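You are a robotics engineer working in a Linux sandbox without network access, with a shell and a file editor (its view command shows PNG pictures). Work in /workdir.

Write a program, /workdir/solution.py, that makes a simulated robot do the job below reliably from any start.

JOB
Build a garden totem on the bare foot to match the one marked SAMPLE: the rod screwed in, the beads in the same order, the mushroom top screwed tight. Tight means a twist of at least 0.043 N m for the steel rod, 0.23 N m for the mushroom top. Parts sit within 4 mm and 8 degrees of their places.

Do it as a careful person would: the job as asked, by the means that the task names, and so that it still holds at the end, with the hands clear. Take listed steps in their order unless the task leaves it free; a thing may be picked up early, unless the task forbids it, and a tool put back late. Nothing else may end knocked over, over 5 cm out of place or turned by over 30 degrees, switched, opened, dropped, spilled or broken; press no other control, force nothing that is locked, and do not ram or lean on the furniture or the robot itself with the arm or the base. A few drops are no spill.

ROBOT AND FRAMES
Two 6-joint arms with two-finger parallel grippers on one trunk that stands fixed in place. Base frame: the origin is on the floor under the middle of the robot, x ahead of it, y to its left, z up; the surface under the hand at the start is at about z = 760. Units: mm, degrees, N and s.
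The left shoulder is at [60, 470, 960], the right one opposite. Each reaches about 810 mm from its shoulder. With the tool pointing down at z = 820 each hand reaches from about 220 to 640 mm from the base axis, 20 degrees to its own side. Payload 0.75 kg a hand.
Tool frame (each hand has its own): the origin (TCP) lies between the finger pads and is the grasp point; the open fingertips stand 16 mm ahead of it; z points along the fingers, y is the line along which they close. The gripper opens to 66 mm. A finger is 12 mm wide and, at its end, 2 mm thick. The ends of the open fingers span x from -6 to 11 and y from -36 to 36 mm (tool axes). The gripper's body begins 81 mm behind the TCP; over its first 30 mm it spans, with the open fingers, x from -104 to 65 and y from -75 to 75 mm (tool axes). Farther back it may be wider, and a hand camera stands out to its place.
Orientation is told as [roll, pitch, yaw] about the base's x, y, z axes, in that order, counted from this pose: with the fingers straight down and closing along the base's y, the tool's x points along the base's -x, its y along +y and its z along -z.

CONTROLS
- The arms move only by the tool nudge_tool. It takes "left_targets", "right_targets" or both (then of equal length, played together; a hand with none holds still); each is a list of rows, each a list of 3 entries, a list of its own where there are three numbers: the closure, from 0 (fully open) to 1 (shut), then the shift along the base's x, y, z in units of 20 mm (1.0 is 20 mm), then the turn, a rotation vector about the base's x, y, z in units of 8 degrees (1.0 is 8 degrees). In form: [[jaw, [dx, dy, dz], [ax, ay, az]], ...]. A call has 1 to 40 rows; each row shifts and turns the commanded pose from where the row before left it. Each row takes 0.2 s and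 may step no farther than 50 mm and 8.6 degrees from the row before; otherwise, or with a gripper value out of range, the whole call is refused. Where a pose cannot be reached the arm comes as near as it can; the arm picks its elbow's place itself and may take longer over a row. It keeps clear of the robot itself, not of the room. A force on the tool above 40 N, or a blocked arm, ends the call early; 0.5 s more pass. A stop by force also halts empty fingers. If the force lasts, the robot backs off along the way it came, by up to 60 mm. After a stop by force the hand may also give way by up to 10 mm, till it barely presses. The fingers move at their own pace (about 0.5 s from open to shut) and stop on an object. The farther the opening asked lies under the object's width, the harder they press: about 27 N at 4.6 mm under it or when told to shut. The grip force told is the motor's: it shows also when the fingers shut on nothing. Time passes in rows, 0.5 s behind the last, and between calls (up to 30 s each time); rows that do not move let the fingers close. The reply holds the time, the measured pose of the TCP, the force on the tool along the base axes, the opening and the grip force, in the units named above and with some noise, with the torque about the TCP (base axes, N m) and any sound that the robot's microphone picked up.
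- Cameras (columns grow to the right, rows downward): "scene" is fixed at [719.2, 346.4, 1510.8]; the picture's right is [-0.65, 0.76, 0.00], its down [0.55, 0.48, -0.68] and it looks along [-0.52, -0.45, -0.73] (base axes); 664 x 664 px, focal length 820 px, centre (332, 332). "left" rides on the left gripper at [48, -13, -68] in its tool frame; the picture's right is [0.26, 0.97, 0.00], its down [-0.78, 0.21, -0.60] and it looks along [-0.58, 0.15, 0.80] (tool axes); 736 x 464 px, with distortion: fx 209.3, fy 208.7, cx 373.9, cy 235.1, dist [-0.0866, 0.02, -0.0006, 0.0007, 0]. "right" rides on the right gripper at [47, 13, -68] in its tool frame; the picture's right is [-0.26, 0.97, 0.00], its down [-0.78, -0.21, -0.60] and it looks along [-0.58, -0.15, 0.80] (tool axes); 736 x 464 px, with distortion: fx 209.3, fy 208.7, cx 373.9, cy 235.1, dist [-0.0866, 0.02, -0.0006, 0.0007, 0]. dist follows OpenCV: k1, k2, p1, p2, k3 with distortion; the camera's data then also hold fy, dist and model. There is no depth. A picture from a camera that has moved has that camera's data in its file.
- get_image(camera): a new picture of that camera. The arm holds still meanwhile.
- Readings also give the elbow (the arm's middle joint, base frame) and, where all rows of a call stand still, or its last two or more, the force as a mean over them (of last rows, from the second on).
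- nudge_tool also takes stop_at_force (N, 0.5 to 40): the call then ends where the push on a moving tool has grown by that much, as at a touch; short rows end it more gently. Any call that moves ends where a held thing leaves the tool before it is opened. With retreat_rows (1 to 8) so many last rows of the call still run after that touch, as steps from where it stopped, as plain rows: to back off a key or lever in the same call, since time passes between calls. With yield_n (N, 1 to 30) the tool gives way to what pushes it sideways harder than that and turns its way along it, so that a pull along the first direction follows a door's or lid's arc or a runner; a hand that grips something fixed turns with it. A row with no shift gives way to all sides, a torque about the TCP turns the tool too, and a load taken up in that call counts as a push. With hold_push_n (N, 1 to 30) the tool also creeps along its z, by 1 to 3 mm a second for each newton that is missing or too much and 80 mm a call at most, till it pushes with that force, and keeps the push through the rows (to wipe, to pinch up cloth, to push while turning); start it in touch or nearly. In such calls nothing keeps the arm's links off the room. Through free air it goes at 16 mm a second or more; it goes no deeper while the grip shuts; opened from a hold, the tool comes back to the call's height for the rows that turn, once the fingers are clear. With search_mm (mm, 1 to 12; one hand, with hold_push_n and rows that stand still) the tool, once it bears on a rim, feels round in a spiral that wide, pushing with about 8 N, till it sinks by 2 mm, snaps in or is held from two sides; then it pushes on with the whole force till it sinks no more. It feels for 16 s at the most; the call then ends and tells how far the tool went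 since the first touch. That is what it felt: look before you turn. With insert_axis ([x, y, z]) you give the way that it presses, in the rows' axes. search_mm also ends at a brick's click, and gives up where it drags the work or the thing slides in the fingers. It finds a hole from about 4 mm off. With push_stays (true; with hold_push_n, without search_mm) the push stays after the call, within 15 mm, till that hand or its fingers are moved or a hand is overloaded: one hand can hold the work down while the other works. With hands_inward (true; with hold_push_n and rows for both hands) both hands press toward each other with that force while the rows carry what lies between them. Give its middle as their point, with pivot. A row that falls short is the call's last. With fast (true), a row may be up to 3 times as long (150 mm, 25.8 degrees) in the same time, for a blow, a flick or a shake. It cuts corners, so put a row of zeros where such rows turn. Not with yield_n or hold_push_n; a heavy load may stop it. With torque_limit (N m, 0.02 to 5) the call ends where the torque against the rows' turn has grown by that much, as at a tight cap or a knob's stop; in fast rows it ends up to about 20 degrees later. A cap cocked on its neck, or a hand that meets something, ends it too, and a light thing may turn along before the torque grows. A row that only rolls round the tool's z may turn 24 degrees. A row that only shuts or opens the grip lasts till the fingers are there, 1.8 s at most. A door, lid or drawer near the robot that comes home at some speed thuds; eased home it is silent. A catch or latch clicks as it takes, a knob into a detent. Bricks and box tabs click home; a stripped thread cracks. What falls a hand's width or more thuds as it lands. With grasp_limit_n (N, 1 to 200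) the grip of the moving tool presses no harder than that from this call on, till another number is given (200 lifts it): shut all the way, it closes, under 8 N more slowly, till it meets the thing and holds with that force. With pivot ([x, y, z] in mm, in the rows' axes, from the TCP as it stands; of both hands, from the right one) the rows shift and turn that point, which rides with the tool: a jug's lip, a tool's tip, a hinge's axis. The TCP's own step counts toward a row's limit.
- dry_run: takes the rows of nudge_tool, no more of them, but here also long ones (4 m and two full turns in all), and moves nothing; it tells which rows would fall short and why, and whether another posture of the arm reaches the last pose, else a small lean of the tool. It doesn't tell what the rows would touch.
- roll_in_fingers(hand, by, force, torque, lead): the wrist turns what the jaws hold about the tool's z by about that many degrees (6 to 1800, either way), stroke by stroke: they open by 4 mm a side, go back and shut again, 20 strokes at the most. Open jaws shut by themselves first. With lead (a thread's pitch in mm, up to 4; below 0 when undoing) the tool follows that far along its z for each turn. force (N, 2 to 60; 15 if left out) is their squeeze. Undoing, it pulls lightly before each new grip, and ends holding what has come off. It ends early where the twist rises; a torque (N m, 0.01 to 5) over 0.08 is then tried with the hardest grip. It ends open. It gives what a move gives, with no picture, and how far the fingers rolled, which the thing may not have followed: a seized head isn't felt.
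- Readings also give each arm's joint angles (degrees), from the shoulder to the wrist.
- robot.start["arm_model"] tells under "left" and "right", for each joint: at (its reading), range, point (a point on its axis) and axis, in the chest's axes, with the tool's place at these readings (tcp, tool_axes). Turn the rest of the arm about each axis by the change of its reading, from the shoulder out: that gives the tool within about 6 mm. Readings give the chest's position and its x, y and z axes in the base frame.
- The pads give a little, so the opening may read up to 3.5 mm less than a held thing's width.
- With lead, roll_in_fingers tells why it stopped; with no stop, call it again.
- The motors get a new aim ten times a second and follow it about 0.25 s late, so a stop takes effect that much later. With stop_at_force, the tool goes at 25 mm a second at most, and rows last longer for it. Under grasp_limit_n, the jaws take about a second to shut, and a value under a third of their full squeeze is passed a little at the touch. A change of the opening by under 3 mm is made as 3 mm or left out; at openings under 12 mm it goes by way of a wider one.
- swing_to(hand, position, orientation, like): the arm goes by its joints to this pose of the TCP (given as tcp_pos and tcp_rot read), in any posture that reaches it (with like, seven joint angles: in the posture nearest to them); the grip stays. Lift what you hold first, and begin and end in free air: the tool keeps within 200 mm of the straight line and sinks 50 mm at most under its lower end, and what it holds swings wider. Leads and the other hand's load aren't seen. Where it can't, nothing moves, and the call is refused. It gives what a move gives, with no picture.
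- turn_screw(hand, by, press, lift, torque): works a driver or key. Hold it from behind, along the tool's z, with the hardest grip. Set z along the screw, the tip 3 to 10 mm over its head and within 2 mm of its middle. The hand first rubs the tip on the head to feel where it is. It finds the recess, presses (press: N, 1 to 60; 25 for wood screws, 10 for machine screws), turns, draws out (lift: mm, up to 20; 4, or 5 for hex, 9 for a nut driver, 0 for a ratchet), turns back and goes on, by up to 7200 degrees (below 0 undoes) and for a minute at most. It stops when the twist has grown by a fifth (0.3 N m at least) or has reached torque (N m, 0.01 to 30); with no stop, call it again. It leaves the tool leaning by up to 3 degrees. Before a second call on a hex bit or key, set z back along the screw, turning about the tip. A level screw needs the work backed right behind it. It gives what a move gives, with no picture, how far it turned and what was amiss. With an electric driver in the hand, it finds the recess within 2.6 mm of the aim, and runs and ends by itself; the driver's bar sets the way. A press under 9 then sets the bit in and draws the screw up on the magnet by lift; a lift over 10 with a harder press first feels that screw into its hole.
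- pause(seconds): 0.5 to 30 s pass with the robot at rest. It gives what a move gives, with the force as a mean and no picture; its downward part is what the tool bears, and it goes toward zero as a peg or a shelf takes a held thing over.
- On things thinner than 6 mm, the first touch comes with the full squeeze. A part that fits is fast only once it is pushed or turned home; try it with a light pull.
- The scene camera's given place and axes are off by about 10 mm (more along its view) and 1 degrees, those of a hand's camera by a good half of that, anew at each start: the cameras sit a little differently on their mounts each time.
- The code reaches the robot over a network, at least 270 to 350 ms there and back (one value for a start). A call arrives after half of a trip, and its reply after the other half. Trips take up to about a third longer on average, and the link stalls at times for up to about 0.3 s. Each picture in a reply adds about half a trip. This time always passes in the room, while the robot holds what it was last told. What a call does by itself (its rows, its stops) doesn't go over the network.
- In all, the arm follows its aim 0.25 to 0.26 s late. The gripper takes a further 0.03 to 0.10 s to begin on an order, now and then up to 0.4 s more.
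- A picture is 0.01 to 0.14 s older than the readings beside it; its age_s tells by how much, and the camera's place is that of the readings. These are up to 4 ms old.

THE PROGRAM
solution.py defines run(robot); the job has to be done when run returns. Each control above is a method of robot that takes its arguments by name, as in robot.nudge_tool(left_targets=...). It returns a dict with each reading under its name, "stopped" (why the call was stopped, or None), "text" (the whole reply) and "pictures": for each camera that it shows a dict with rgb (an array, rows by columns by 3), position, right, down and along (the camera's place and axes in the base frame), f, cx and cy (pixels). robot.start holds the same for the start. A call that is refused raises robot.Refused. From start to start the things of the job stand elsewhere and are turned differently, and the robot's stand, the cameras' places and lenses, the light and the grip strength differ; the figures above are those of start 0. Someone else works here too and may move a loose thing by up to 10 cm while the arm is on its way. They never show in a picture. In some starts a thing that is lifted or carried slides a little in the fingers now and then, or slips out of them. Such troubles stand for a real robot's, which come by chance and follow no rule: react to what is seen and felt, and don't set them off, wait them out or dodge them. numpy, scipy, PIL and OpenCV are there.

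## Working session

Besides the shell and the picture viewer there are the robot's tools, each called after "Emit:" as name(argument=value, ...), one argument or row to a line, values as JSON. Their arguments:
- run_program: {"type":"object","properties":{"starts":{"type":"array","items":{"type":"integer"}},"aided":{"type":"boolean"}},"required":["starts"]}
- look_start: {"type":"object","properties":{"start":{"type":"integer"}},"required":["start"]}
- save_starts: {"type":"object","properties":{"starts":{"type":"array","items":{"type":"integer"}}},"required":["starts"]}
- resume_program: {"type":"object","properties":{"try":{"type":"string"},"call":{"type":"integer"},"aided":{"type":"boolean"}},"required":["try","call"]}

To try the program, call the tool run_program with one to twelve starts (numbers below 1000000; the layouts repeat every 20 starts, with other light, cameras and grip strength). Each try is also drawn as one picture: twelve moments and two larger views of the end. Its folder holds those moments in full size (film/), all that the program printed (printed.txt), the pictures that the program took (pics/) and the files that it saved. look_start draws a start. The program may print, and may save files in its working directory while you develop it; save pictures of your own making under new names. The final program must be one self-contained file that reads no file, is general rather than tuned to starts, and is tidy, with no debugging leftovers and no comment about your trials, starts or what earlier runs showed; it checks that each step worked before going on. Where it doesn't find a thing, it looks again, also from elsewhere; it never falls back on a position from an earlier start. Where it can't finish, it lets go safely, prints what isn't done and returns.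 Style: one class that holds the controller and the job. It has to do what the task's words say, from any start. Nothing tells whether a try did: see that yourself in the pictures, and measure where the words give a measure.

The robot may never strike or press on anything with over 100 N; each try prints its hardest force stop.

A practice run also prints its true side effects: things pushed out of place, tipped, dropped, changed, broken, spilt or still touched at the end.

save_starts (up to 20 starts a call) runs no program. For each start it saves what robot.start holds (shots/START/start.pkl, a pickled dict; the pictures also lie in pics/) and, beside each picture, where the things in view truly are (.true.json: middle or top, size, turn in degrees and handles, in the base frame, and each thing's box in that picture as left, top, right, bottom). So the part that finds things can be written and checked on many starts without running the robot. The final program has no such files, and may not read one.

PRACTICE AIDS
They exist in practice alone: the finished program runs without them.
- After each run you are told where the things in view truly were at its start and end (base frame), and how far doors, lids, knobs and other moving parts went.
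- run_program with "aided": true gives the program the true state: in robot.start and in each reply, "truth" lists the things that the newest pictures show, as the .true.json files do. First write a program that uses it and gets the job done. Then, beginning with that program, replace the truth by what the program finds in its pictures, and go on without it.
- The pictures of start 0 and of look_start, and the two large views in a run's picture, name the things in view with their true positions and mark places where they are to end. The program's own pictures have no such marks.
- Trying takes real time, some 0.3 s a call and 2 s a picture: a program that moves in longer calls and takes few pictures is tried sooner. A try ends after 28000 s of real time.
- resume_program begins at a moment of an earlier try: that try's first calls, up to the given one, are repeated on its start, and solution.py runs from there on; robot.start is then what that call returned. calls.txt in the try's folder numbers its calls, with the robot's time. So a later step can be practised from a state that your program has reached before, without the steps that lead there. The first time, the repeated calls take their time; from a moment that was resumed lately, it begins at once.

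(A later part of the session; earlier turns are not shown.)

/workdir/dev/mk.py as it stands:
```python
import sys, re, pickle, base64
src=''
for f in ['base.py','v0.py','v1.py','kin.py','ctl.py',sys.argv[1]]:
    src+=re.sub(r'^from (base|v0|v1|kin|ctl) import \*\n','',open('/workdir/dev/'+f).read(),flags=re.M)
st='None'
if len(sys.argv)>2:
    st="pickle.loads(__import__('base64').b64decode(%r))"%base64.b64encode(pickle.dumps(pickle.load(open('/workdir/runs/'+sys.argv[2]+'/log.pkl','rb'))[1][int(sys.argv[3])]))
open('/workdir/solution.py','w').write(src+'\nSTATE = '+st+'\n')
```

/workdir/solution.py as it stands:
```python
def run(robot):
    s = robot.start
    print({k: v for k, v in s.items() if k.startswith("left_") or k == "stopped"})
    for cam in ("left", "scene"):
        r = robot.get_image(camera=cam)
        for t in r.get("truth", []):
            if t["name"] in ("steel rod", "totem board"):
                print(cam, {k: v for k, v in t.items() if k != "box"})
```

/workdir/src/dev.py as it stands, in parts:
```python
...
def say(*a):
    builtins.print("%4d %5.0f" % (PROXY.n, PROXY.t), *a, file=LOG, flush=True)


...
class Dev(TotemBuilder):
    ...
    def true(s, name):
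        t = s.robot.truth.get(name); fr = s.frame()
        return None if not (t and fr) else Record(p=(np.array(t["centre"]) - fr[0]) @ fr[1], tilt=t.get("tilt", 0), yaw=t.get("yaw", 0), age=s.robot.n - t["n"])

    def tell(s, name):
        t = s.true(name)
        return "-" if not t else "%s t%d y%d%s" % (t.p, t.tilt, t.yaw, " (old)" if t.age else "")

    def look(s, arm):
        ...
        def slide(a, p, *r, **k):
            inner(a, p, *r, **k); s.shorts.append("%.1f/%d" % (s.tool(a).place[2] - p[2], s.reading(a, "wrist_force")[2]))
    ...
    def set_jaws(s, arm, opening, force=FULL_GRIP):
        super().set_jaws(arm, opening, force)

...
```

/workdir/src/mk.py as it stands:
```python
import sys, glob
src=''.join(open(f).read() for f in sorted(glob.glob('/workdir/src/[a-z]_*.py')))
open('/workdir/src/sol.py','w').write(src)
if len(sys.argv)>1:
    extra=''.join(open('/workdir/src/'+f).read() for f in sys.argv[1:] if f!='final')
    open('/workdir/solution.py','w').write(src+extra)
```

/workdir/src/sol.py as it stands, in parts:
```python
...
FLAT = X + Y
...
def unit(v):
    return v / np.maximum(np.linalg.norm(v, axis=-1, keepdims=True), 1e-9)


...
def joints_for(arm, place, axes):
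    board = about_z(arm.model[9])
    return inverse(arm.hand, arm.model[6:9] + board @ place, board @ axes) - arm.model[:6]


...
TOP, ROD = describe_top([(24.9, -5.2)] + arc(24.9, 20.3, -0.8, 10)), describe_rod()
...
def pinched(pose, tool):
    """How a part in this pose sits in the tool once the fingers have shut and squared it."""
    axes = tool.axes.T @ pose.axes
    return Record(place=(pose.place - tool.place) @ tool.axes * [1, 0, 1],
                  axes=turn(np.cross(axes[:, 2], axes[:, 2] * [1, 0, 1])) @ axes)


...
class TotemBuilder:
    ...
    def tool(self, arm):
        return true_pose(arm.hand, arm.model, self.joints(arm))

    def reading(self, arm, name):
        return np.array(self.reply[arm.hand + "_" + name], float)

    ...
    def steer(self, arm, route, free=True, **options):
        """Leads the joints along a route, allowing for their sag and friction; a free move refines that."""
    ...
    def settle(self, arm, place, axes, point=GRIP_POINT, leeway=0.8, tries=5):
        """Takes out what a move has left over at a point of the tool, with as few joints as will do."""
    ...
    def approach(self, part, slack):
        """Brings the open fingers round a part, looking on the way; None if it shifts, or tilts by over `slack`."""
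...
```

View /workdir/pics/jam.png

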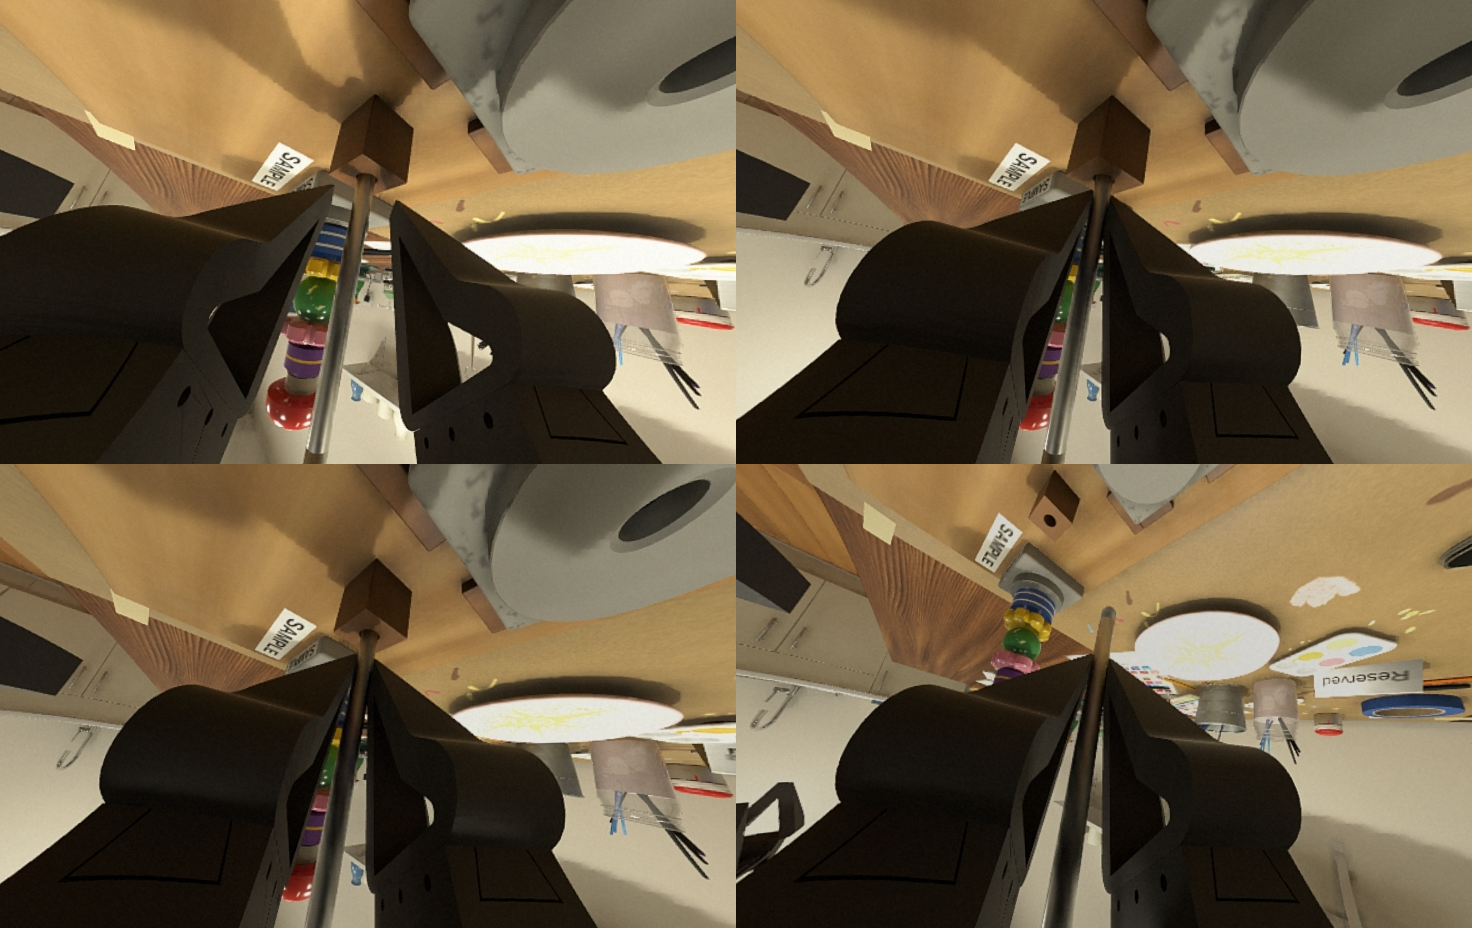

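```bash
cd /workdir/src; cat > p11.py <<'EOF'
# experiment: lift the rod part way out of its holder with different sideways offsets
def experiment(s):
    grasp = s.approach(ROD, 0.2); arm = grasp.arm
    out = unit(grasp.axes[:, 2] * FLAT); side = np.cross(Z, out)
    for mode, bias in [("fast", 0), ("step", 0), ("fast", 1.5), ("step", 1.5), ("fast", 3), ("step", 3), ("step", -1.5), ("fast", -1.5), ("step", -3), ("fast", -3)]:
        s.set_jaws(arm, 0); start = s.tool(arm); arm.part, arm.held = ROD, pinched(grasp.pose, start); notes = []
        def note(goal):
            t = s.tool(arm); d = t.place - goal; r = s.true("steel rod")
            notes.append("[%.1f %.1f %.1f F%d rod %d t%d]" % (d @ out + bias, d @ side, d[2], s.reading(arm, "wrist_force")[2], r.p[2] - 72, r.tilt))
        try:
            if mode == "fast":
                s.steer(arm, [joints_for(arm, start.place + bias * out + h * Z, start.axes) for h in (10, 20)], False); note(start.place + bias * out + 20 * Z)
            else:
                for h in (5, 10, 15, 20):
                    s.slide(arm, start.place + bias * out + h * Z, start.axes, free=False); note(start.place + bias * out + h * Z)
        except RuntimeError as e:
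            notes.append(str(e)[:60])
        say("LIFT", mode, bias, *notes, "board", s.tell("totem board"))
        s.slide(arm, start.place + 5 * Z, start.axes, 5, free=False)
        arm.part = None; s.set_jaws(arm, grasp.opening)
        s.slide(arm, grasp.place + 20 * Z, grasp.axes, 12); s.look(arm); s.slide(arm, grasp.place, grasp.axes, 12); s.settle(arm, grasp.place, grasp.axes, leeway=1.0)
    s.slide(arm, grasp.place + 120 * Z, grasp.axes, 12)
Dev.experiment = experiment
_steps = Dev.steps
Dev.steps = lambda s: itertools.chain(itertools.islice(_steps(s), 2), [("x", s.experiment)])
EOF
python3 mk.py dev.py p11.py
```

```text
(no output)
```

Emit:
run_program(
  starts=[1028,1029,1026,1013],
  aided=true,
)

```text
start 1028: the program ran to its end; ended at 246 s after 130 calls; force stops 0; side effects: none; picture: runs/052_start1028/film.png
truly, at the start (base frame, mm): blue bead middle [314.0, 73.0, 785.0], turned -24.0 degrees; yellow bead middle [424.0, 65.0, 778.0], turned 66.0 degrees; green bead middle [296.0, -96.0, 788.0], turned 5.0 degrees; pink bead middle [408.0, 145.0, 778.0], turned 88.0 degrees; purple bead middle [486.0, 134.0, 783.0], turned 172.0 degrees; steel rod middle [415.0, -135.0, 842.0], turned -90.0 degrees; mushroom top middle [293.0, -7.0, 790.0], turned -123.0 degrees; bare totem foot middle [425.0, -50.0, 785.0], turned -90.0 degrees; totem board middle [395.0, -50.0, 780.0], turned -90.0 degrees; sample totem middle [457.0, -235.0, 866.0], turned -90.0 degrees
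truly, at the end (base frame, mm): blue bead middle [314.0, 73.0, 785.0], turned -24.0 degrees; yellow bead middle [424.0, 65.0, 778.0], turned 66.0 degrees; green bead middle [296.0, -96.0, 788.0], turned 5.0 degrees; pink bead middle [408.0, 145.0, 778.0], turned 88.0 degrees; purple bead middle [486.0, 134.0, 783.0], turned 172.0 degrees; steel rod middle [414.0, -136.0, 842.0], turned -91.0 degrees; mushroom top middle [293.0, -7.0, 790.0], turned -123.0 degrees; sample totem middle [457.0, -235.0, 866.0], turned -90.0 degrees
22 Trouble: 'types.SimpleNamespace' object has no attribute 'opening'
37 Trouble: 'types.SimpleNamespace' object has no attribute 'opening'
51 Trouble: 'types.SimpleNamespace' object has no attribute 'opening'
65 Trouble: 'types.SimpleNamespace' object has no attribute 'opening'
79 Trouble: 'types.SimpleNamespace' object has no attribute 'opening'
96 Trouble: 'types.SimpleNamespace' object has no attribute 'opening'
111 Trouble: 'types.SimpleNamespace' object has no attribute 'opening'
127 Trouble: 'types.SimpleNamespace' object has no attribute 'opening'
127 Not done: x

start 1029: the program ran to its end; ended at 224 s after 125 calls; force stops 0; side effects: none; picture: runs/052_start1029/film.png
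truly, at the start (base frame, mm): blue bead middle [439.0, -23.0, 785.0], turned -19.0 degrees; yellow bead middle [375.0, 160.0, 775.0], turned -100.0 degrees; green bead middle [468.0, -123.0, 788.0], turned 126.0 degrees; pink bead middle [507.0, 176.0, 778.0], turned -101.0 degrees; purple bead middle [362.0, -134.0, 773.0], turned 143.0 degrees; steel rod middle [515.0, -35.0, 842.0], turned -90.0 degrees; mushroom top middle [439.0, 70.0, 790.0], turned 1.0 degrees; sample totem middle [557.0, -135.0, 866.0], turned -90.0 degrees; totem board middle [495.0, 50.0, 780.0], turned -90.0 degrees; bare totem foot middle [525.0, 50.0, 785.0], turned -90.0 degrees
truly, at the end (base frame, mm): blue bead middle [439.0, -23.0, 785.0], turned -19.0 degrees; yellow bead middle [374.0, 160.0, 775.0], turned -100.0 degrees; green bead middle [468.0, -123.0, 788.0], turned 126.0 degrees; pink bead middle [507.0, 176.0, 778.0], turned -101.0 degrees; purple bead middle [362.0, -134.0, 773.0], turned 143.0 degrees; steel rod middle [512.0, -34.0, 842.0], turned -92.0 degrees; mushroom top middle [439.0, 70.0, 790.0], turned 1.0 degrees
22 Trouble: 'types.SimpleNamespace' object has no attribute 'opening'
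37 Trouble: 'types.SimpleNamespace' object has no attribute 'opening'
51 Trouble: 'types.SimpleNamespace' object has no attribute 'opening'
65 Trouble: 'types.SimpleNamespace' object has no attribute 'opening'
80 Trouble: 'types.SimpleNamespace' object has no attribute 'opening'
94 Trouble: 'types.SimpleNamespace' object has no attribute 'opening'
108 Trouble: 'types.SimpleNamespace' object has no attribute 'opening'
122 Trouble: 'types.SimpleNamespace' object has no attribute 'opening'
122 Not done: x

start 1026: the program ran to its end; ended at 226 s after 126 calls; force stops 0; side effects: none; picture: runs/052_start1026/film.png
truly, at the start (base frame, mm): blue bead middle [306.0, -317.0, 785.0], turned -117.0 degrees; yellow bead middle [308.0, 71.0, 768.0], turned 58.0 degrees; green bead middle [321.0, -419.0, 788.0], turned 47.0 degrees; pink bead middle [271.0, -199.0, 778.0], turned -116.0 degrees; purple bead middle [249.0, -8.0, 783.0], turned 154.0 degrees; steel rod middle [365.0, -285.0, 842.0], turned -90.0 degrees; mushroom top middle [378.0, -118.0, 790.0], turned 85.0 degrees; sample totem middle [407.0, -385.0, 866.0], turned -90.0 degrees; bare totem foot middle [375.0, -200.0, 785.0], turned -90.0 degrees; totem board middle [345.0, -200.0, 780.0], turned -90.0 degrees; phone middle [609.0, 33.0, 765.0], turned -126.0 degrees
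truly, at the end (base frame, mm): blue bead middle [306.0, -317.0, 785.0], turned -117.0 degrees; yellow bead middle [308.0, 71.0, 768.0], turned 58.0 degrees; green bead middle [321.0, -419.0, 788.0], turned 47.0 degrees; pink bead middle [271.0, -199.0, 778.0], turned -116.0 degrees; purple bead middle [249.0, -8.0, 783.0], turned 154.0 degrees; steel rod middle [362.0, -288.0, 842.0], turned -95.0 degrees; mushroom top middle [378.0, -118.0, 790.0], turned 85.0 degrees; sample totem middle [407.0, -385.0, 866.0], turned -90.0 degrees; bare totem foot middle [375.0, -200.0, 785.0], turned -90.0 degrees; totem board middle [345.0, -200.0, 780.0], turned -90.0 degrees
23 Trouble: 'types.SimpleNamespace' object has no attribute 'opening'
37 Trouble: 'types.SimpleNamespace' object has no attribute 'opening'
51 Trouble: 'types.SimpleNamespace' object has no attribute 'opening'
65 Trouble: 'types.SimpleNamespace' object has no attribute 'opening'
79 Trouble: 'types.SimpleNamespace' object has no attribute 'opening'
93 Trouble: 'types.SimpleNamespace' object has no attribute 'opening'
107 Trouble: 'types.SimpleNamespace' object has no attribute 'opening'
123 Trouble: 'types.SimpleNamespace' object has no attribute 'opening'
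123 Not done: x

start 1013: the program ran to its end; ended at 182 s after 100 calls; force stops 0; side effects: none; picture: runs/052_start1013/film.png
truly, at the start (base frame, mm): blue bead middle [520.0, -38.0, 785.0], turned 10.0 degrees; yellow bead middle [451.0, 124.0, 768.0], turned 1.0 degrees; green bead middle [511.0, -130.0, 788.0], turned 46.0 degrees; pink bead middle [417.0, -93.0, 776.0], turned 41.0 degrees; purple bead middle [584.0, -288.0, 773.0], turned 37.0 degrees; steel rod middle [672.0, -156.0, 842.0], turned -45.0 degrees; mushroom top middle [346.0, 50.0, 780.0], turned -104.0 degrees; totem board middle [598.0, -110.0, 780.0], turned -45.0 degrees; bare totem foot middle [619.0, -88.0, 785.0], turned -45.0 degrees
truly, at the end (base frame, mm): blue bead middle [520.0, -38.0, 785.0], turned 10.0 degrees; yellow bead middle [451.0, 124.0, 768.0], turned 1.0 degrees; green bead middle [511.0, -130.0, 788.0], turned 46.0 degrees; pink bead middle [417.0, -93.0, 776.0], turned 41.0 degrees; purple bead middle [584.0, -288.0, 773.0], turned 37.0 degrees; steel rod middle [689.0, -151.0, 861.0], turned -48.0 degrees; mushroom top middle [346.0, 50.0, 780.0], turned -104.0 degrees
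24 Trouble: 'types.SimpleNamespace' object has no attribute 'opening'
39 Trouble: 'types.SimpleNamespace' object has no attribute 'opening'
54 Trouble: 'types.SimpleNamespace' object has no attribute 'opening'
61 Trouble: 'NoneType' object has no attribute 'arm'
70 Trouble: 'NoneType' object has no attribute 'arm'
79 Trouble: 'NoneType' object has no attribute 'arm'
88 Trouble: 'NoneType' object has no attribute 'arm'
97 Trouble: 'NoneType' object has no attribute 'arm'
97 Not done: x
```

```bash
cd /workdir; for d in runs/052_*; do echo $d; grep -E "LIFT|grasp steel|PRINT" $d/log.txt | cut -c12-230; done
```

```text
runs/052_start1013
  grasp steel rod right pose pose([-10. -85.  72.] z[0.0, 0.0, 1.0]) true [-10.2 -84.9  72. ] t0 y-45 q [26.7 56.2 53.  -1.3 33.3  2.9] lean 40 lack 0.0 ease 1.0
LIFT fast 0 [0.1 -0.2 -1.2 F-5 rod 20 t0] board [-30.  -0.  10.] t0 y-45
PRINT Trouble: 'types.SimpleNamespace' object has no attribute 'opening'
  grasp steel rod right pose pose([-10. -85.  72.] z[0.0, 0.0, 1.0]) true [ -9.5 -84.1  72. ] t0 y-46 q [ 21.2  59.5  46.4  28.8  43.4 -44.9] lean 40 lack 0.0 ease 0.7
LIFT fast 0 [0.6 -1.1 -2.4 F-6 rod 18 t0] board [-30.  -0.  10.] t0 y-45
PRINT Trouble: 'types.SimpleNamespace' object has no attribute 'opening'
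  grasp steel rod right pose pose([-10. -85.  72.] z[0.0, 0.0, 1.0]) true [ -9.5 -84.1  72. ] t0 y-46 q [26.8 55.8 53.9 -1.3 32.6  2.9] lean 40 lack 0.0 ease 1.0
LIFT fast 0 [1.2 0.3 0.1 F-6 rod 21 t0] board [-30.  -0.  10.] t0 y-45
PRINT Trouble: 'types.SimpleNamespace' object has no attribute 'opening'
  grasp steel rod right pose pose([-10. -85.  72.] z[0.0, 0.0, 1.0]) true [  5.4 -93.3  91. ] t15 y-48 q [ 32.2  60.9  43.7 -28.5  46.6  47.4] lean 40 lack 0.0 ease 0.7
PRINT Trouble: 'NoneType' object has no attribute 'arm'
  grasp steel rod right pose pose([-10. -85.  72.] z[0.0, 0.0, 1.0]) true [  5.4 -93.3  91. ] t15 y-48 q [ 21.2  59.3  46.7  29.2  43.1 -45.3] lean 40 lack 0.0 ease 0.7
PRINT Trouble: 'NoneType' object has no attribute 'arm'
  grasp steel rod right pose pose([-10. -85.  72.] z[0.0, 0.0, 1.0]) true [  5.4 -93.3  91. ] t15 y-48 q [26.8 55.8 53.8 -1.5 32.8  3.2] lean 40 lack 0.0 ease 1.0
PRINT Trouble: 'NoneType' object has no attribute 'arm'
  grasp steel rod right pose pose([-10. -85.  72.] z[0.0, 0.0, 1.0]) true [  5.4 -93.3  91. ] t15 y-48 q [ 32.3  60.9  43.7 -28.5  46.6  47.5] lean 40 lack 0.0 ease 0.7
PRINT Trouble: 'NoneType' object has no attribute 'arm'
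  grasp steel rod right pose pose([-10. -85.  72.] z[0.0, 0.0, 1.0]) true [  5.4 -93.3  91. ] t15 y-48 q [ 21.2  59.4  46.6  29.2  43.2 -45.3] lean 40 lack 0.0 ease 0.7
PRINT Trouble: 'NoneType' object has no attribute 'arm'
PRINT Not done: x
runs/052_start1026
  grasp steel rod right pose pose([-10. -85.  72.] z[0.0, 0.0, 1.0]) true [-10. -85.  72.] t0 y-90 q [ 39.2  32.4  96.  -14.7  81.3 152.1] lean 32 lack 0.0 ease 0.7
LIFT fast 0 [-1.1 0.4 0.5 F-6 rod 21 t0] board [-30.   0.  10.] t0 y-90
PRINT Trouble: 'types.SimpleNamespace' object has no attribute 'opening'
  grasp steel rod right pose pose([-10. -85.  72.] z[0.0, 0.0, 1.0]) true [-12. -88.  72.] t3 y-89 q [ 43.8  28.4 103.7 -24.5  72.6 138.3] lean 32 lack 0.0 ease 0.7
LIFT fast 0 [-0.9 0.4 -2.2 F-7 rod 19 t2] board [-30.   0.  10.] t0 y-90
PRINT Trouble: 'types.SimpleNamespace' object has no attribute 'opening'
  grasp steel rod right pose pose([-10. -85.  72.] z[0.0, 0.0, 1.0]) true [-12. -88.  72.] t4 y-92 q [ 47.1  22.9 114.  -34.9  60.6 126.4] lean 32 lack 0.0 ease 0.7
LIFT fast 0 [-0.2 1.1 -1.4 F-5 rod 19 t2] board [-30.   0.  10.] t0 y-90
PRINT Trouble: 'types.SimpleNamespace' object has no attribute 'opening'
  grasp steel rod right pose pose([-10. -85.  72.] z[0.0, 0.0, 1.0]) true [ -9. -85.  72.] t0 y-95 q [ 47.6  16.8 125.  -46.7  46.3 115.5] lean 32 lack 0.0 ease 0.6
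LIFT fast 0 [-0.1 -0.5 -1.7 F-7 rod 19 t0] board [-30.   0.  10.] t0 y-90
PRINT Trouble: 'types.SimpleNamespace' object has no attribute 'opening'
  grasp steel rod right pose pose([-10. -85.  72.] z[0.0, 0.0, 1.0]) true [-11. -86.  72.] t0 y-95 q [ 44.4  11.3 134.5 -61.1  30.3 104.9] lean 32 lack 0.0 ease 0.6
LIFT fast 0 [0.5 0.6 -1.8 F-7 rod 19 t0] board [-30.   0.  10.] t0 y-90
PRINT Trouble: 'types.SimpleNamespace' object has no attribute 'opening'
  grasp steel rod right pose pose([-10. -85.  72.] z[0.0, 0.0, 1.0]) true [-11. -86.  72.] t0 y-94 q [ 33.7  35.3  90.5  -4.3  87.1 166.5] lean 32 lack 0.0 ease 0.4
LIFT fast 0 [-0.5 -0.5 -0.2 F-4 rod 20 t0] board [-30.   0.  10.] t0 y-90
PRINT Trouble: 'types.SimpleNamespace' object has no attribute 'opening'
  grasp steel rod right pose pose([-10. -85.  72.] z[0.0, 0.0, 1.0]) true [-11. -86.  72.] t0 y-95 q [ 43.7  28.4 103.5 -24.4  72.8 138.1] lean 32 lack 0.0 ease 0.7
LIFT fast 0 [-0.7 0.3 -0.5 F-6 rod 20 t0] board [-30.   0.  10.] t0 y-90
PRINT Trouble: 'types.SimpleNamespace' object has no attribute 'opening'
  grasp steel rod right pose pose([-10. -85.  72.] z[0.0, 0.0, 1.0]) true [-13. -88.  72.] t5 y-95 q [ 39.2  32.9  95.3 -14.7  82.  151.9] lean 32 lack 0.0 ease 0.7
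LIFT fast 0 [0.4 -0.3 -0.8 F-7 rod 20 t4] board [-30.   0.  10.] t0 y-90
PRINT Trouble: 'types.SimpleNamespace' object has no attribute 'opening'
PRINT Not done: x
runs/052_start1028
  grasp steel rod left pose pose([-10. -85.  72.] z[0.0, 0.0, 1.0]) true [-10. -85.  72.] t0 y-90 q [-60.8  58.6  48.4   4.1  33.8   2.3] lean 40 lack 0.0 ease 0.9
LIFT fast 0 [-0.3 -0.6 -2.4 F-5 rod 18 t0] board [-30.   0.  10.] t0 y-90
PRINT Trouble: 'types.SimpleNamespace' object has no attribute 'opening'
  grasp steel rod right pose pose([-10. -85.  72.] z[0.0, 0.0, 1.0]) true [-10. -85.  72.] t0 y-90 q [ 50.9  26.3 107.8 -46.5  27.1  76.6] lean 32 lack 0.0 ease 0.7
LIFT fast 0 [-0.6 -0.3 -1.0 F-6 rod 19 t0] board [-30.   0.  10.] t0 y-90
PRINT Trouble: 'types.SimpleNamespace' object has no attribute 'opening'
  grasp steel rod right pose pose([-10. -85.  72.] z[0.0, 0.0, 1.0]) true [-11. -86.  72.] t0 y-90 q [ 55.   31.1  98.8 -44.5  45.2  98. ] lean 32 lack 0.0 ease 0.7
LIFT fast 0 [0.2 1.1 -1.7 F-6 rod 19 t0] board [-30.   0.  10.] t0 y-90
PRINT Trouble: 'types.SimpleNamespace' object has no attribute 'opening'
  grasp steel rod right pose pose([-10. -85.  72.] z[0.0, 0.0, 1.0]) true [ -9. -85.  72.] t0 y-90 q [ 55.5  44.6  73.1 -32.4  77.7 124.7] lean 32 lack 0.0 ease 0.7
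LIFT fast 0 [0.1 -0.4 -1.5 F-6 rod 19 t1] board [-30.   0.  10.] t0 y-90
PRINT Trouble: 'types.SimpleNamespace' object has no attribute 'opening'
  grasp steel rod right pose pose([-10. -85.  72.] z[0.0, 0.0, 1.0]) true [-11. -85.  72.] t0 y-90 q [ 53.   53.1  56.6 -24.9  94.1 139.7] lean 32 lack 0.0 ease 0.4
LIFT fast 0 [-1.1 0.1 2.1 F-6 rod 23 t0] board [-30.   0.  10.] t0 y-90
PRINT Trouble: 'types.SimpleNamespace' object has no attribute 'opening'
  grasp steel rod left pose pose([-10. -85.  72.] z[0.0, 0.0, 1.0]) true [-10. -85.  72.] t0 y-90 q [-60.4  58.8  48.4   3.   33.8   2.8] lean 40 lack 0.0 ease 0.9
LIFT fast 0 [-0.1 -0.4 -2.7 F-5 rod 18 t0] board [-30.   0.  10.] t0 y-90
PRINT Trouble: 'types.SimpleNamespace' object has no attribute 'opening'
  grasp steel rod left pose pose([-10. -85.  72.] z[0.0, 0.0, 1.0]) true [ -9. -85.  72.] t0 y-90 q [-55.   64.   38.  -23.9  46.5  46.6] lean 40 lack 0.0 ease 0.6
LIFT fast 0 [-0.0 0.7 -3.1 F-5 rod 17 t0] board [-30.   0.  10.] t0 y-90
PRINT Trouble: 'types.SimpleNamespace' object has no attribute 'opening'
  grasp steel rod left pose pose([-10. -85.  72.] z[0.0, 0.0, 1.0]) true [-10. -85.  72.] t0 y-90 q [-65.8  64.   38.2  30.   46.3 -40.9] lean 40 lack 0.0 ease 0.6
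LIFT fast 0 [-0.7 0.7 -0.2 F-5 rod 20 t0] board [-30.   0.  10.] t0 y-90
PRINT Trouble: 'types.SimpleNamespace' object has no attribute 'opening'
PRINT Not done: x
runs/052_start1029
  grasp steel rod left pose pose([-10. -85.  72.] z[0.0, 0.0, 1.0]) true [-10. -85.  72.] t0 y-90 q [-49.3  58.2  45.8   2.5  44.7  -1.2] lean 32 lack 0.0 ease 0.9
LIFT fast 0 [-1.1 0.1 -2.2 F-6 rod 18 t0] board [-30.   0.  10.] t0 y-90
PRINT Trouble: 'types.SimpleNamespace' object has no attribute 'opening'
  grasp steel rod left pose pose([-10. -85.  72.] z[0.0, 0.0, 1.0]) true [-11. -85.  72.] t0 y-90 q [-53.1  60.7  41.1  20.9  51.  -37.9] lean 32 lack 0.0 ease 0.7
LIFT fast 0 [-0.5 -0.3 -2.4 F-5 rod 18 t1] board [-30.   0.  10.] t0 y-90
PRINT Trouble: 'types.SimpleNamespace' object has no attribute 'opening'
  grasp steel rod left pose pose([-10. -85.  72.] z[0.0, 0.0, 1.0]) true [-10. -85.  72.] t0 y-92 q [-44.1  61.6  39.3 -17.8  53.   37.7] lean 32 lack 0.0 ease 0.7
LIFT fast 0 [-0.1 -1.4 -1.2 F-6 rod 19 t0] board [-30.   0.  10.] t0 y-90
PRINT Trouble: 'types.SimpleNamespace' object has no attribute 'opening'
  grasp steel rod left pose pose([-10. -85.  72.] z[0.0, 0.0, 1.0]) true [-11. -85.  72.] t0 y-92 q [-48.6  57.   48.4   1.1  42.8   0.5] lean 32 lack 0.0 ease 1.0
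LIFT fast 0 [-1.5 -0.7 -3.6 F-8 rod 17 t1] board [-30.   0.  10.] t0 y-90
PRINT Trouble: 'types.SimpleNamespace' object has no attribute 'opening'
  grasp steel rod right pose pose([-10. -85.  72.] z[0.0, 0.0, 1.0]) true [-10. -85.  72.] t0 y-92 q [ 48.4  44.5  76.1 -35.9  27.3  50.1] lean 40 lack 0.0 ease 0.8
LIFT fast 0 [0.9 0.8 -1.5 F-6 rod 19 t0] board [-30.   0.  10.] t0 y-90
PRINT Trouble: 'types.SimpleNamespace' object has no attribute 'opening'
  grasp steel rod right pose pose([-10. -85.  72.] z[0.0, 0.0, 1.0]) true [-12. -84.  72.] t2 y-92 q [ 53.3  51.6  62.7 -44.1  49.9  77.5] lean 40 lack 0.0 ease 0.7
LIFT fast 0 [-0.0 -0.1 -0.9 F-5 rod 20 t2] board [-30.   0.  10.] t0 y-90
PRINT Trouble: 'types.SimpleNamespace' object has no attribute 'opening'
  grasp steel rod right pose pose([-10. -85.  72.] z[0.0, 0.0, 1.0]) true [-13. -85.  72.] t3 y-92 q [ 48.5  44.6  76.5 -36.9  27.2  51.3] lean 40 lack 0.0 ease 0.8
LIFT fast 0 [-0.6 -0.1 -2.8 F-5 rod 18 t2] board [-30.   0.  10.] t0 y-90
PRINT Trouble: 'types.SimpleNamespace' object has no attribute 'opening'
  grasp steel rod right pose pose([-10. -85.  72.] z[0.0, 0.0, 1.0]) true [-13. -86.  72.] t3 y-91 q [ 53.3  51.6  62.7 -44.4  49.8  77.8] lean 40 lack 0.0 ease 0.7
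LIFT fast 0 [-0.1 0.6 -2.6 F-4 rod 18 t3] board [-30.   0.  10.] t0 y-90
PRINT Trouble: 'types.SimpleNamespace' object has no attribute 'opening'
PRINT Not done: x
```

```bash
cd /workdir/src; sed -i 's/grasp.opening/opening_for(ROD)/' p11.py; sed -i 's/    s.slide(arm, grasp.place + 120 \* Z, grasp.axes, 12)/    raise SystemExit/' p11.py; python3 mk.py dev.py p11.py
```

```text
(no output)
```

Emit:
run_program(
  starts=[1028,1029,1026,1013],
  aided=true,
)

```text
start 1028: the program ran to its end; ended at 173 s after 115 calls; force stops 0; side effects: none; picture: runs/053_start1028/film.png
truly, at the start (base frame, mm): blue bead middle [314.0, 73.0, 785.0], turned -24.0 degrees; yellow bead middle [424.0, 65.0, 778.0], turned 66.0 degrees; green bead middle [296.0, -96.0, 788.0], turned 5.0 degrees; pink bead middle [408.0, 145.0, 778.0], turned 88.0 degrees; purple bead middle [486.0, 134.0, 783.0], turned 172.0 degrees; steel rod middle [415.0, -135.0, 842.0], turned -90.0 degrees; mushroom top middle [293.0, -7.0, 790.0], turned -123.0 degrees; bare totem foot middle [425.0, -50.0, 785.0], turned -90.0 degrees; totem board middle [395.0, -50.0, 780.0], turned -90.0 degrees; sample totem middle [457.0, -235.0, 866.0], turned -90.0 degrees
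truly, at the end (base frame, mm): blue bead middle [312.0, 79.0, 785.0], turned -24.0 degrees; yellow bead middle [422.0, 70.0, 778.0], turned 66.0 degrees; green bead middle [293.0, -90.0, 788.0], turned 5.0 degrees; pink bead middle [406.0, 150.0, 778.0], turned 88.0 degrees; purple bead middle [484.0, 139.0, 783.0], turned 172.0 degrees; steel rod middle [425.0, -147.0, 860.0], turned -107.0 degrees; mushroom top middle [290.0, -1.0, 790.0], turned -123.0 degrees; bare totem foot middle [422.0, -45.0, 785.0], turned -90.0 degrees; totem board middle [392.0, -44.0, 780.0], turned -90.0 degrees; sample totem middle [453.0, -230.0, 866.0], turned -90.0 degrees; painted plate middle [699.0, -118.0, 771.0], turned -90.0 degrees; phone middle [659.0, 183.0, 765.0], turned -126.0 degrees; palette middle [799.0, 42.0, 766.0], turned -52.0 degrees; glaze chart middle [778.0, -347.0, 760.0], turned -108.0 degrees; braided cord middle [683.0, -460.0, 766.0]; order slip middle [778.0, -361.0, 761.0], turned -99.0 degrees

start 1029: the program ran to its end; ended at 171 s after 116 calls; force stops 0; side effects: none; picture: runs/053_start1029/film.png
truly, at the start (base frame, mm): blue bead middle [439.0, -23.0, 785.0], turned -19.0 degrees; yellow bead middle [375.0, 160.0, 775.0], turned -100.0 degrees; green bead middle [468.0, -123.0, 788.0], turned 126.0 degrees; pink bead middle [507.0, 176.0, 778.0], turned -101.0 degrees; purple bead middle [362.0, -134.0, 773.0], turned 143.0 degrees; steel rod middle [515.0, -35.0, 842.0], turned -90.0 degrees; mushroom top middle [439.0, 70.0, 790.0], turned 1.0 degrees; sample totem middle [557.0, -135.0, 866.0], turned -90.0 degrees; totem board middle [495.0, 50.0, 780.0], turned -90.0 degrees; bare totem foot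 middle [525.0, 50.0, 785.0], turned -90.0 degrees
truly, at the end (base frame, mm): blue bead middle [436.0, -19.0, 785.0], turned -19.0 degrees; yellow bead middle [372.0, 163.0, 775.0], turned -98.0 degrees; green bead middle [464.0, -119.0, 788.0], turned 126.0 degrees; pink bead middle [504.0, 179.0, 778.0], turned -101.0 degrees; purple bead middle [362.0, -134.0, 773.0], turned 143.0 degrees; steel rod middle [510.0, -30.0, 842.0], turned -96.0 degrees; mushroom top middle [436.0, 74.0, 790.0], turned 1.0 degrees; bare totem foot middle [522.0, 53.0, 785.0], turned -90.0 degrees; totem board middle [492.0, 54.0, 780.0], turned -90.0 degrees; sample totem middle [553.0, -132.0, 866.0], turned -90.0 degrees; painted plate middle [799.0, -18.0, 771.0], turned -90.0 degrees; phone middle [759.0, 283.0, 765.0], turned -126.0 degrees; palette middle [899.0, 142.0, 766.0], turned -52.0 degrees; braided cord middle [783.0, -360.0, 766.0]; glaze chart middle [878.0, -247.0, 760.0], turned -108.0 degrees; order slip middle [878.0, -261.0, 761.0], turned -99.0 degrees

start 1026: the program ran to its end; ended at 181 s after 120 calls; force stops 0; side effects: none; picture: runs/053_start1026/film.png
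truly, at the start (base frame, mm): blue bead middle [306.0, -317.0, 785.0], turned -117.0 degrees; yellow bead middle [308.0, 71.0, 768.0], turned 58.0 degrees; green bead middle [321.0, -419.0, 788.0], turned 47.0 degrees; pink bead middle [271.0, -199.0, 778.0], turned -116.0 degrees; purple bead middle [249.0, -8.0, 783.0], turned 154.0 degrees; steel rod middle [365.0, -285.0, 842.0], turned -90.0 degrees; mushroom top middle [378.0, -118.0, 790.0], turned 85.0 degrees; sample totem middle [407.0, -385.0, 866.0], turned -90.0 degrees; bare totem foot middle [375.0, -200.0, 785.0], turned -90.0 degrees; totem board middle [345.0, -200.0, 780.0], turned -90.0 degrees; phone middle [609.0, 33.0, 765.0], turned -126.0 degrees
truly, at the end (base frame, mm): blue bead middle [306.0, -317.0, 785.0], turned -117.0 degrees; yellow bead middle [308.0, 71.0, 768.0], turned 58.0 degrees; green bead middle [321.0, -419.0, 788.0], turned 47.0 degrees; pink bead middle [271.0, -199.0, 778.0], turned -116.0 degrees; purple bead middle [249.0, -8.0, 783.0], turned 154.0 degrees; steel rod middle [366.0, -285.0, 842.0], turned -98.0 degrees; mushroom top middle [378.0, -118.0, 790.0], turned 85.0 degrees; bare totem foot middle [375.0, -200.0, 785.0], turned -90.0 degrees; totem board middle [345.0, -200.0, 780.0], turned -90.0 degrees; sample totem middle [407.0, -385.0, 866.0], turned -90.0 degrees; phone middle [609.0, 33.0, 765.0], turned -126.0 degrees; palette middle [749.0, -108.0, 766.0], turned -52.0 degrees; glaze chart middle [728.0, -497.0, 760.0], turned -108.0 degrees; braided cord middle [633.0, -610.0, 766.0]; order slip middle [728.0, -511.0, 761.0], turned -99.0 degrees

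start 1013: the program ran to its end; ended at 164 s after 114 calls; force stops 0; side effects: none; picture: runs/053_start1013/film.png
truly, at the start (base frame, mm): blue bead middle [520.0, -38.0, 785.0], turned 10.0 degrees; yellow bead middle [451.0, 124.0, 768.0], turned 1.0 degrees; green bead middle [511.0, -130.0, 788.0], turned 46.0 degrees; pink bead middle [417.0, -93.0, 776.0], turned 41.0 degrees; purple bead middle [584.0, -288.0, 773.0], turned 37.0 degrees; steel rod middle [672.0, -156.0, 842.0], turned -45.0 degrees; mushroom top middle [346.0, 50.0, 780.0], turned -104.0 degrees; totem board middle [598.0, -110.0, 780.0], turned -45.0 degrees; bare totem foot middle [619.0, -88.0, 785.0], turned -45.0 degrees
truly, at the end (base frame, mm): blue bead middle [520.0, -38.0, 785.0], turned 10.0 degrees; yellow bead middle [451.0, 124.0, 768.0], turned 1.0 degrees; green bead middle [510.0, -130.0, 788.0], turned 46.0 degrees; pink bead middle [416.0, -93.0, 776.0], turned 41.0 degrees; steel rod middle [665.0, -156.0, 842.0], turned -60.0 degrees; mushroom top middle [346.0, 50.0, 780.0], turned -104.0 degrees; bare totem foot middle [618.0, -89.0, 785.0], turned -45.0 degrees; totem board middle [597.0, -110.0, 780.0], turned -45.0 degrees; sample totem middle [771.0, -197.0, 866.0], turned -45.0 degrees; painted plate middle [860.0, 58.0, 771.0], turned -45.0 degrees; phone middle [619.0, 242.0, 765.0], turned -81.0 degrees; braided cord middle [1091.0, -196.0, 766.0]; glaze chart middle [1078.0, -49.0, 760.0], turned -63.0 degrees; palette middle [818.0, 241.0, 766.0], turned -7.0 degrees; order slip middle [1088.0, -59.0, 761.0], turned -54.0 degrees; pencil middle [1051.0, 81.0, 764.0], turned -111.0 degrees
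```

```bash
cd /workdir; for d in runs/053_*; do echo $d; grep -E "LIFT|grasp steel|PRINT" $d/log.txt | cut -c12-230; done
```

```text
runs/053_start1013
  grasp steel rod right pose pose([-10. -85.  72.] z[0.0, 0.0, 1.0]) true [-10.2 -84.9  72. ] t0 y-45 q [26.9 56.1 53.3 -1.8 32.9  3.4] lean 40 lack 0.0 ease 1.0
LIFT fast 0 [0.4 0.3 -2.9 F-5 rod 18 t0] board [-30.  -0.  10.] t0 y-45
LIFT step 0 [-1.2 -0.2 -5.2 F-6 rod 0 t0] [-1.2 0.2 -8.4 F-7 rod 2 t1] [-1.6 0.2 -5.7 F-5 rod 10 t1] [-1.4 -0.3 -4.2 F-5 rod 16 t0] board [-30.  -0.  10.] t0 y-45
LIFT fast 1.5 [0.8 -0.2 -4.9 F-6 rod 15 t1] board [-30.  -0.  10.] t0 y-45
LIFT step 1.5 [-0.1 -0.2 -4.3 F-5 rod 1 t0] [0.5 -0.1 -4.9 F-5 rod 6 t0] [1.1 -0.2 -4.6 F-5 rod 11 t0] [1.0 -0.5 -4.7 F-5 rod 16 t0] board [-30.  -0.  10.] t0 y-45
LIFT fast 3 [5.2 0.3 -0.4 F-6 rod 3 t5] board [-30.  -0.  10.] t0 y-45
LIFT step 3 [0.4 -0.1 -5.0 F0 rod 0 t4] [0.5 -0.2 -8.6 F-7 rod 2 t4] [0.8 -0.1 -10.4 F-8 rod 5 t4] [1.3 -0.2 -8.6 F-7 rod 12 t4] board [-30.  -0.  10.] t0 y-45
LIFT step -1.5 [-1.7 1.2 -2.9 F-7 rod 3 t3] [-2.5 1.1 -7.7 F-9 rod 3 t1] [-2.4 0.9 -1.3 F-6 rod 14 t1] [-2.5 1.2 -6.0 F-9 rod 15 t1] board [-30.  -0.  10.] t0 y-45
LIFT fast -1.5 [-1.9 0.9 -3.7 F-8 rod 17 t2] board [-30.  -0.  10.] t0 y-45
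LIFT step -3 [-2.9 0.1 -3.4 F-10 rod 2 t0] [-3.8 0.0 -7.9 F-12 rod 3 t0] [-2.9 -0.0 0.4 F-6 rod 16 t1] [-3.6 0.1 -2.2 F-6 rod 18 t0] board [-30.7   0.7  10. ] t0 y-45
LIFT fast -3 [-0.0 0.4 -0.1 F-6 rod 39 t11] board [-30.7   0.7  10. ] t0 y-45
runs/053_start1026
  grasp steel rod right pose pose([-10. -85.  72.] z[0.0, 0.0, 1.0]) true [-10. -85.  72.] t0 y-90 q [ 39.2  32.4  96.  -14.7  81.4 152.1] lean 32 lack 0.0 ease 0.7
LIFT fast 0 [-1.4 0.5 -2.2 F-7 rod 18 t0] board [-30.   0.  10.] t0 y-90
LIFT step 0 [-0.9 0.2 -1.6 F-8 rod 4 t0] [-0.8 0.6 -0.9 F-6 rod 9 t0] [-0.5 0.6 -0.1 F-6 rod 15 t0] [-1.1 0.5 -1.4 F-7 rod 19 t0] board [-30.   0.  10.] t0 y-90
LIFT fast 1.5 [-0.3 0.7 1.2 F-6 rod 22 t0] board [-30.   0.  10.] t0 y-90
LIFT step 1.5 [-0.0 -0.3 -0.7 F-5 rod 5 t4] [0.9 -0.2 -0.4 F-6 rod 10 t3] [0.8 -0.0 -0.3 F-5 rod 15 t3] [-0.3 0.7 0.4 F-5 rod 21 t3] board [-30.   0.  10.] t0 y-90
LIFT fast 3 [0.6 0.4 0.1 F-6 rod 20 t4] board [-30.   0.  10.] t0 y-90
LIFT step 3 [0.1 0.9 0.5 F-5 rod 6 t5] [0.3 1.1 -0.2 F-5 rod 10 t5] [0.7 0.9 0.0 F-5 rod 15 t5] [1.6 0.5 -0.6 F-6 rod 20 t5] board [-30.   0.  10.] t0 y-90
LIFT step -1.5 [-2.0 0.7 0.6 F-7 rod 6 t2] [-1.7 -0.1 -0.1 F-5 rod 10 t2] [-1.3 -0.2 0.3 F-5 rod 16 t2] [-2.2 0.6 1.0 F-5 rod 21 t2] board [-30.   0.  10.] t0 y-90
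LIFT fast -1.5 [-1.8 1.1 -1.1 F-7 rod 20 t1] board [-30.   0.  10.] t0 y-90
LIFT step -3 [-1.8 1.0 -0.3 F-4 rod 5 t2] [-2.0 0.4 -0.7 F-5 rod 10 t1] [-2.7 0.8 -1.2 F-8 rod 14 t1] [-2.9 0.6 -1.0 F-5 rod 20 t0] board [-30.   0.  10.] t0 y-90
LIFT fast -3 [-2.2 0.4 -1.8 F-8 rod 19 t1] board [-30.   0.  10.] t0 y-90
runs/053_start1028
  grasp steel rod left pose pose([-10. -85.  72.] z[0.0, 0.0, 1.0]) true [-10. -85.  72.] t0 y-90 q [-60.8  58.4  48.8   4.2  33.5   2.3] lean 40 lack 0.0 ease 0.9
LIFT fast 0 [0.4 0.4 -0.8 F-5 rod 20 t0] board [-30.   0.  10.] t0 y-90
LIFT step 0 [0.4 -0.9 1.0 F-4 rod 24 t13] [-1.6 -0.8 -2.5 F-7 rod 26 t11] [-1.8 0.1 -2.0 F-5 rod 32 t10] [-1.7 0.5 -3.1 F-5 rod 36 t9] board [-30.   0.  10.] t0 y-90
LIFT fast 1.5 [-2.1 -0.8 -4.2 F-5 rod 36 t9] board [-30.   0.  10.] t0 y-90
LIFT step 1.5 [0.2 -0.1 -1.6 F-3 rod 4 t5] [0.9 0.6 -1.4 F-6 rod 9 t4] [1.0 0.3 -3.4 F-6 rod 12 t4] [-0.8 -0.0 -4.8 F-4 rod 16 t4] board [-30.   0.  10.] t0 y-90
LIFT fast 3 [3.1 0.6 -2.5 F-6 rod 18 t1] board [-30.   0.  10.] t0 y-90
LIFT step 3 [2.1 -0.0 -0.8 F0 rod 5 t0] [2.3 0.2 -1.4 F-5 rod 9 t0] [1.6 -0.7 -2.4 F-5 rod 13 t1] [2.9 0.4 -1.7 F-6 rod 19 t1] board [-30.   0.  10.] t0 y-90
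LIFT step -1.5 [-1.8 -0.2 -4.4 F-9 rod 1 t4] [-2.6 -0.2 -9.1 F-11 rod 1 t5] [-2.3 -0.1 -2.5 F-4 rod 0 t5] [-2.0 0.4 -5.3 F-4 rod 3 t5] board [-31.   1.  10.] t0 y-90
LIFT fast -1.5 [-3.6 -0.8 -2.5 F-7 rod 18 t2] board [-31.   1.  10.] t0 y-90
LIFT step -3 [-3.9 -0.7 -4.8 F-6 rod 0 t5] [-5.4 -0.6 -9.7 F-11 rod 1 t5] [-5.0 -0.1 -5.6 F-6 rod 10 t4] [-4.7 -0.1 -4.2 F-6 rod 16 t4] board [-33.   6.  10.] t0 y-90
LIFT fast -3 [-3.4 0.6 -1.5 F-6 rod 19 t3] board [-33.   6.  10.] t0 y-90
runs/053_start1029
  grasp steel rod left pose pose([-10. -85.  72.] z[0.0, 0.0, 1.0]) true [-10. -85.  72.] t0 y-90 q [-49.3  58.3  45.7   2.6  44.8  -1.3] lean 32 lack 0.0 ease 0.9
LIFT fast 0 [-0.6 0.2 0.5 F-5 rod 21 t1] board [-30.   0.  10.] t0 y-90
LIFT step 0 [-0.2 -0.2 -3.4 F-9 rod 2 t0] [-0.7 -0.1 -7.4 F-8 rod 3 t2] [-0.9 -0.3 -2.0 F-7 rod 13 t2] [-0.7 -0.1 -2.4 F-6 rod 18 t2] board [-30.   0.  10.] t0 y-90
LIFT fast 1.5 [0.2 -0.3 -0.5 F-5 rod 20 t0] board [-30.   0.  10.] t0 y-90
LIFT step 1.5 [1.1 -0.5 -1.3 F0 rod 4 t0] [1.4 -0.3 -2.5 F-6 rod 8 t1] [0.7 -0.2 -2.9 F-5 rod 12 t1] [1.2 -0.4 -2.4 F-5 rod 18 t1] board [-30.   0.  10.] t0 y-90
LIFT fast 3 [2.4 0.7 -3.0 F-7 rod 18 t0] board [-30.   0.  10.] t0 y-90
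LIFT step 3 [1.9 -0.0 -1.8 F1 rod 4 t0] [2.0 -0.2 -2.7 F-6 rod 8 t1] [2.1 0.1 -3.3 F-6 rod 12 t0] [2.3 -0.0 -2.7 F-6 rod 18 t1] board [-30.   0.  10.] t0 y-90
LIFT step -1.5 [-1.5 -0.0 -1.5 F-5 rod 4 t0] [-1.0 0.0 -0.5 F-4 rod 10 t0] [-2.2 0.2 -3.3 F-7 rod 12 t0] [-1.0 -0.6 0.2 F-5 rod 20 t1] board [-30.   0.  10.] t0 y-90
LIFT fast -1.5 [-0.8 0.3 -2.8 F-6 rod 18 t5] board [-30.   0.  10.] t0 y-90
LIFT step -3 [-2.6 -0.5 -4.6 F-2 rod 1 t5] [-4.5 -0.7 -9.3 F-6 rod 1 t5] [-5.0 -0.7 -13.8 F-6 rod 2 t6] [-5.5 -0.6 -18.3 F-8 rod 2 t6] board [-33.   3.  10.] t0 y-90
LIFT fast -3 [-3.0 -0.0 -5.0 F-8 rod 15 t2] board [-33.   4.  10.] t0 y-90
```

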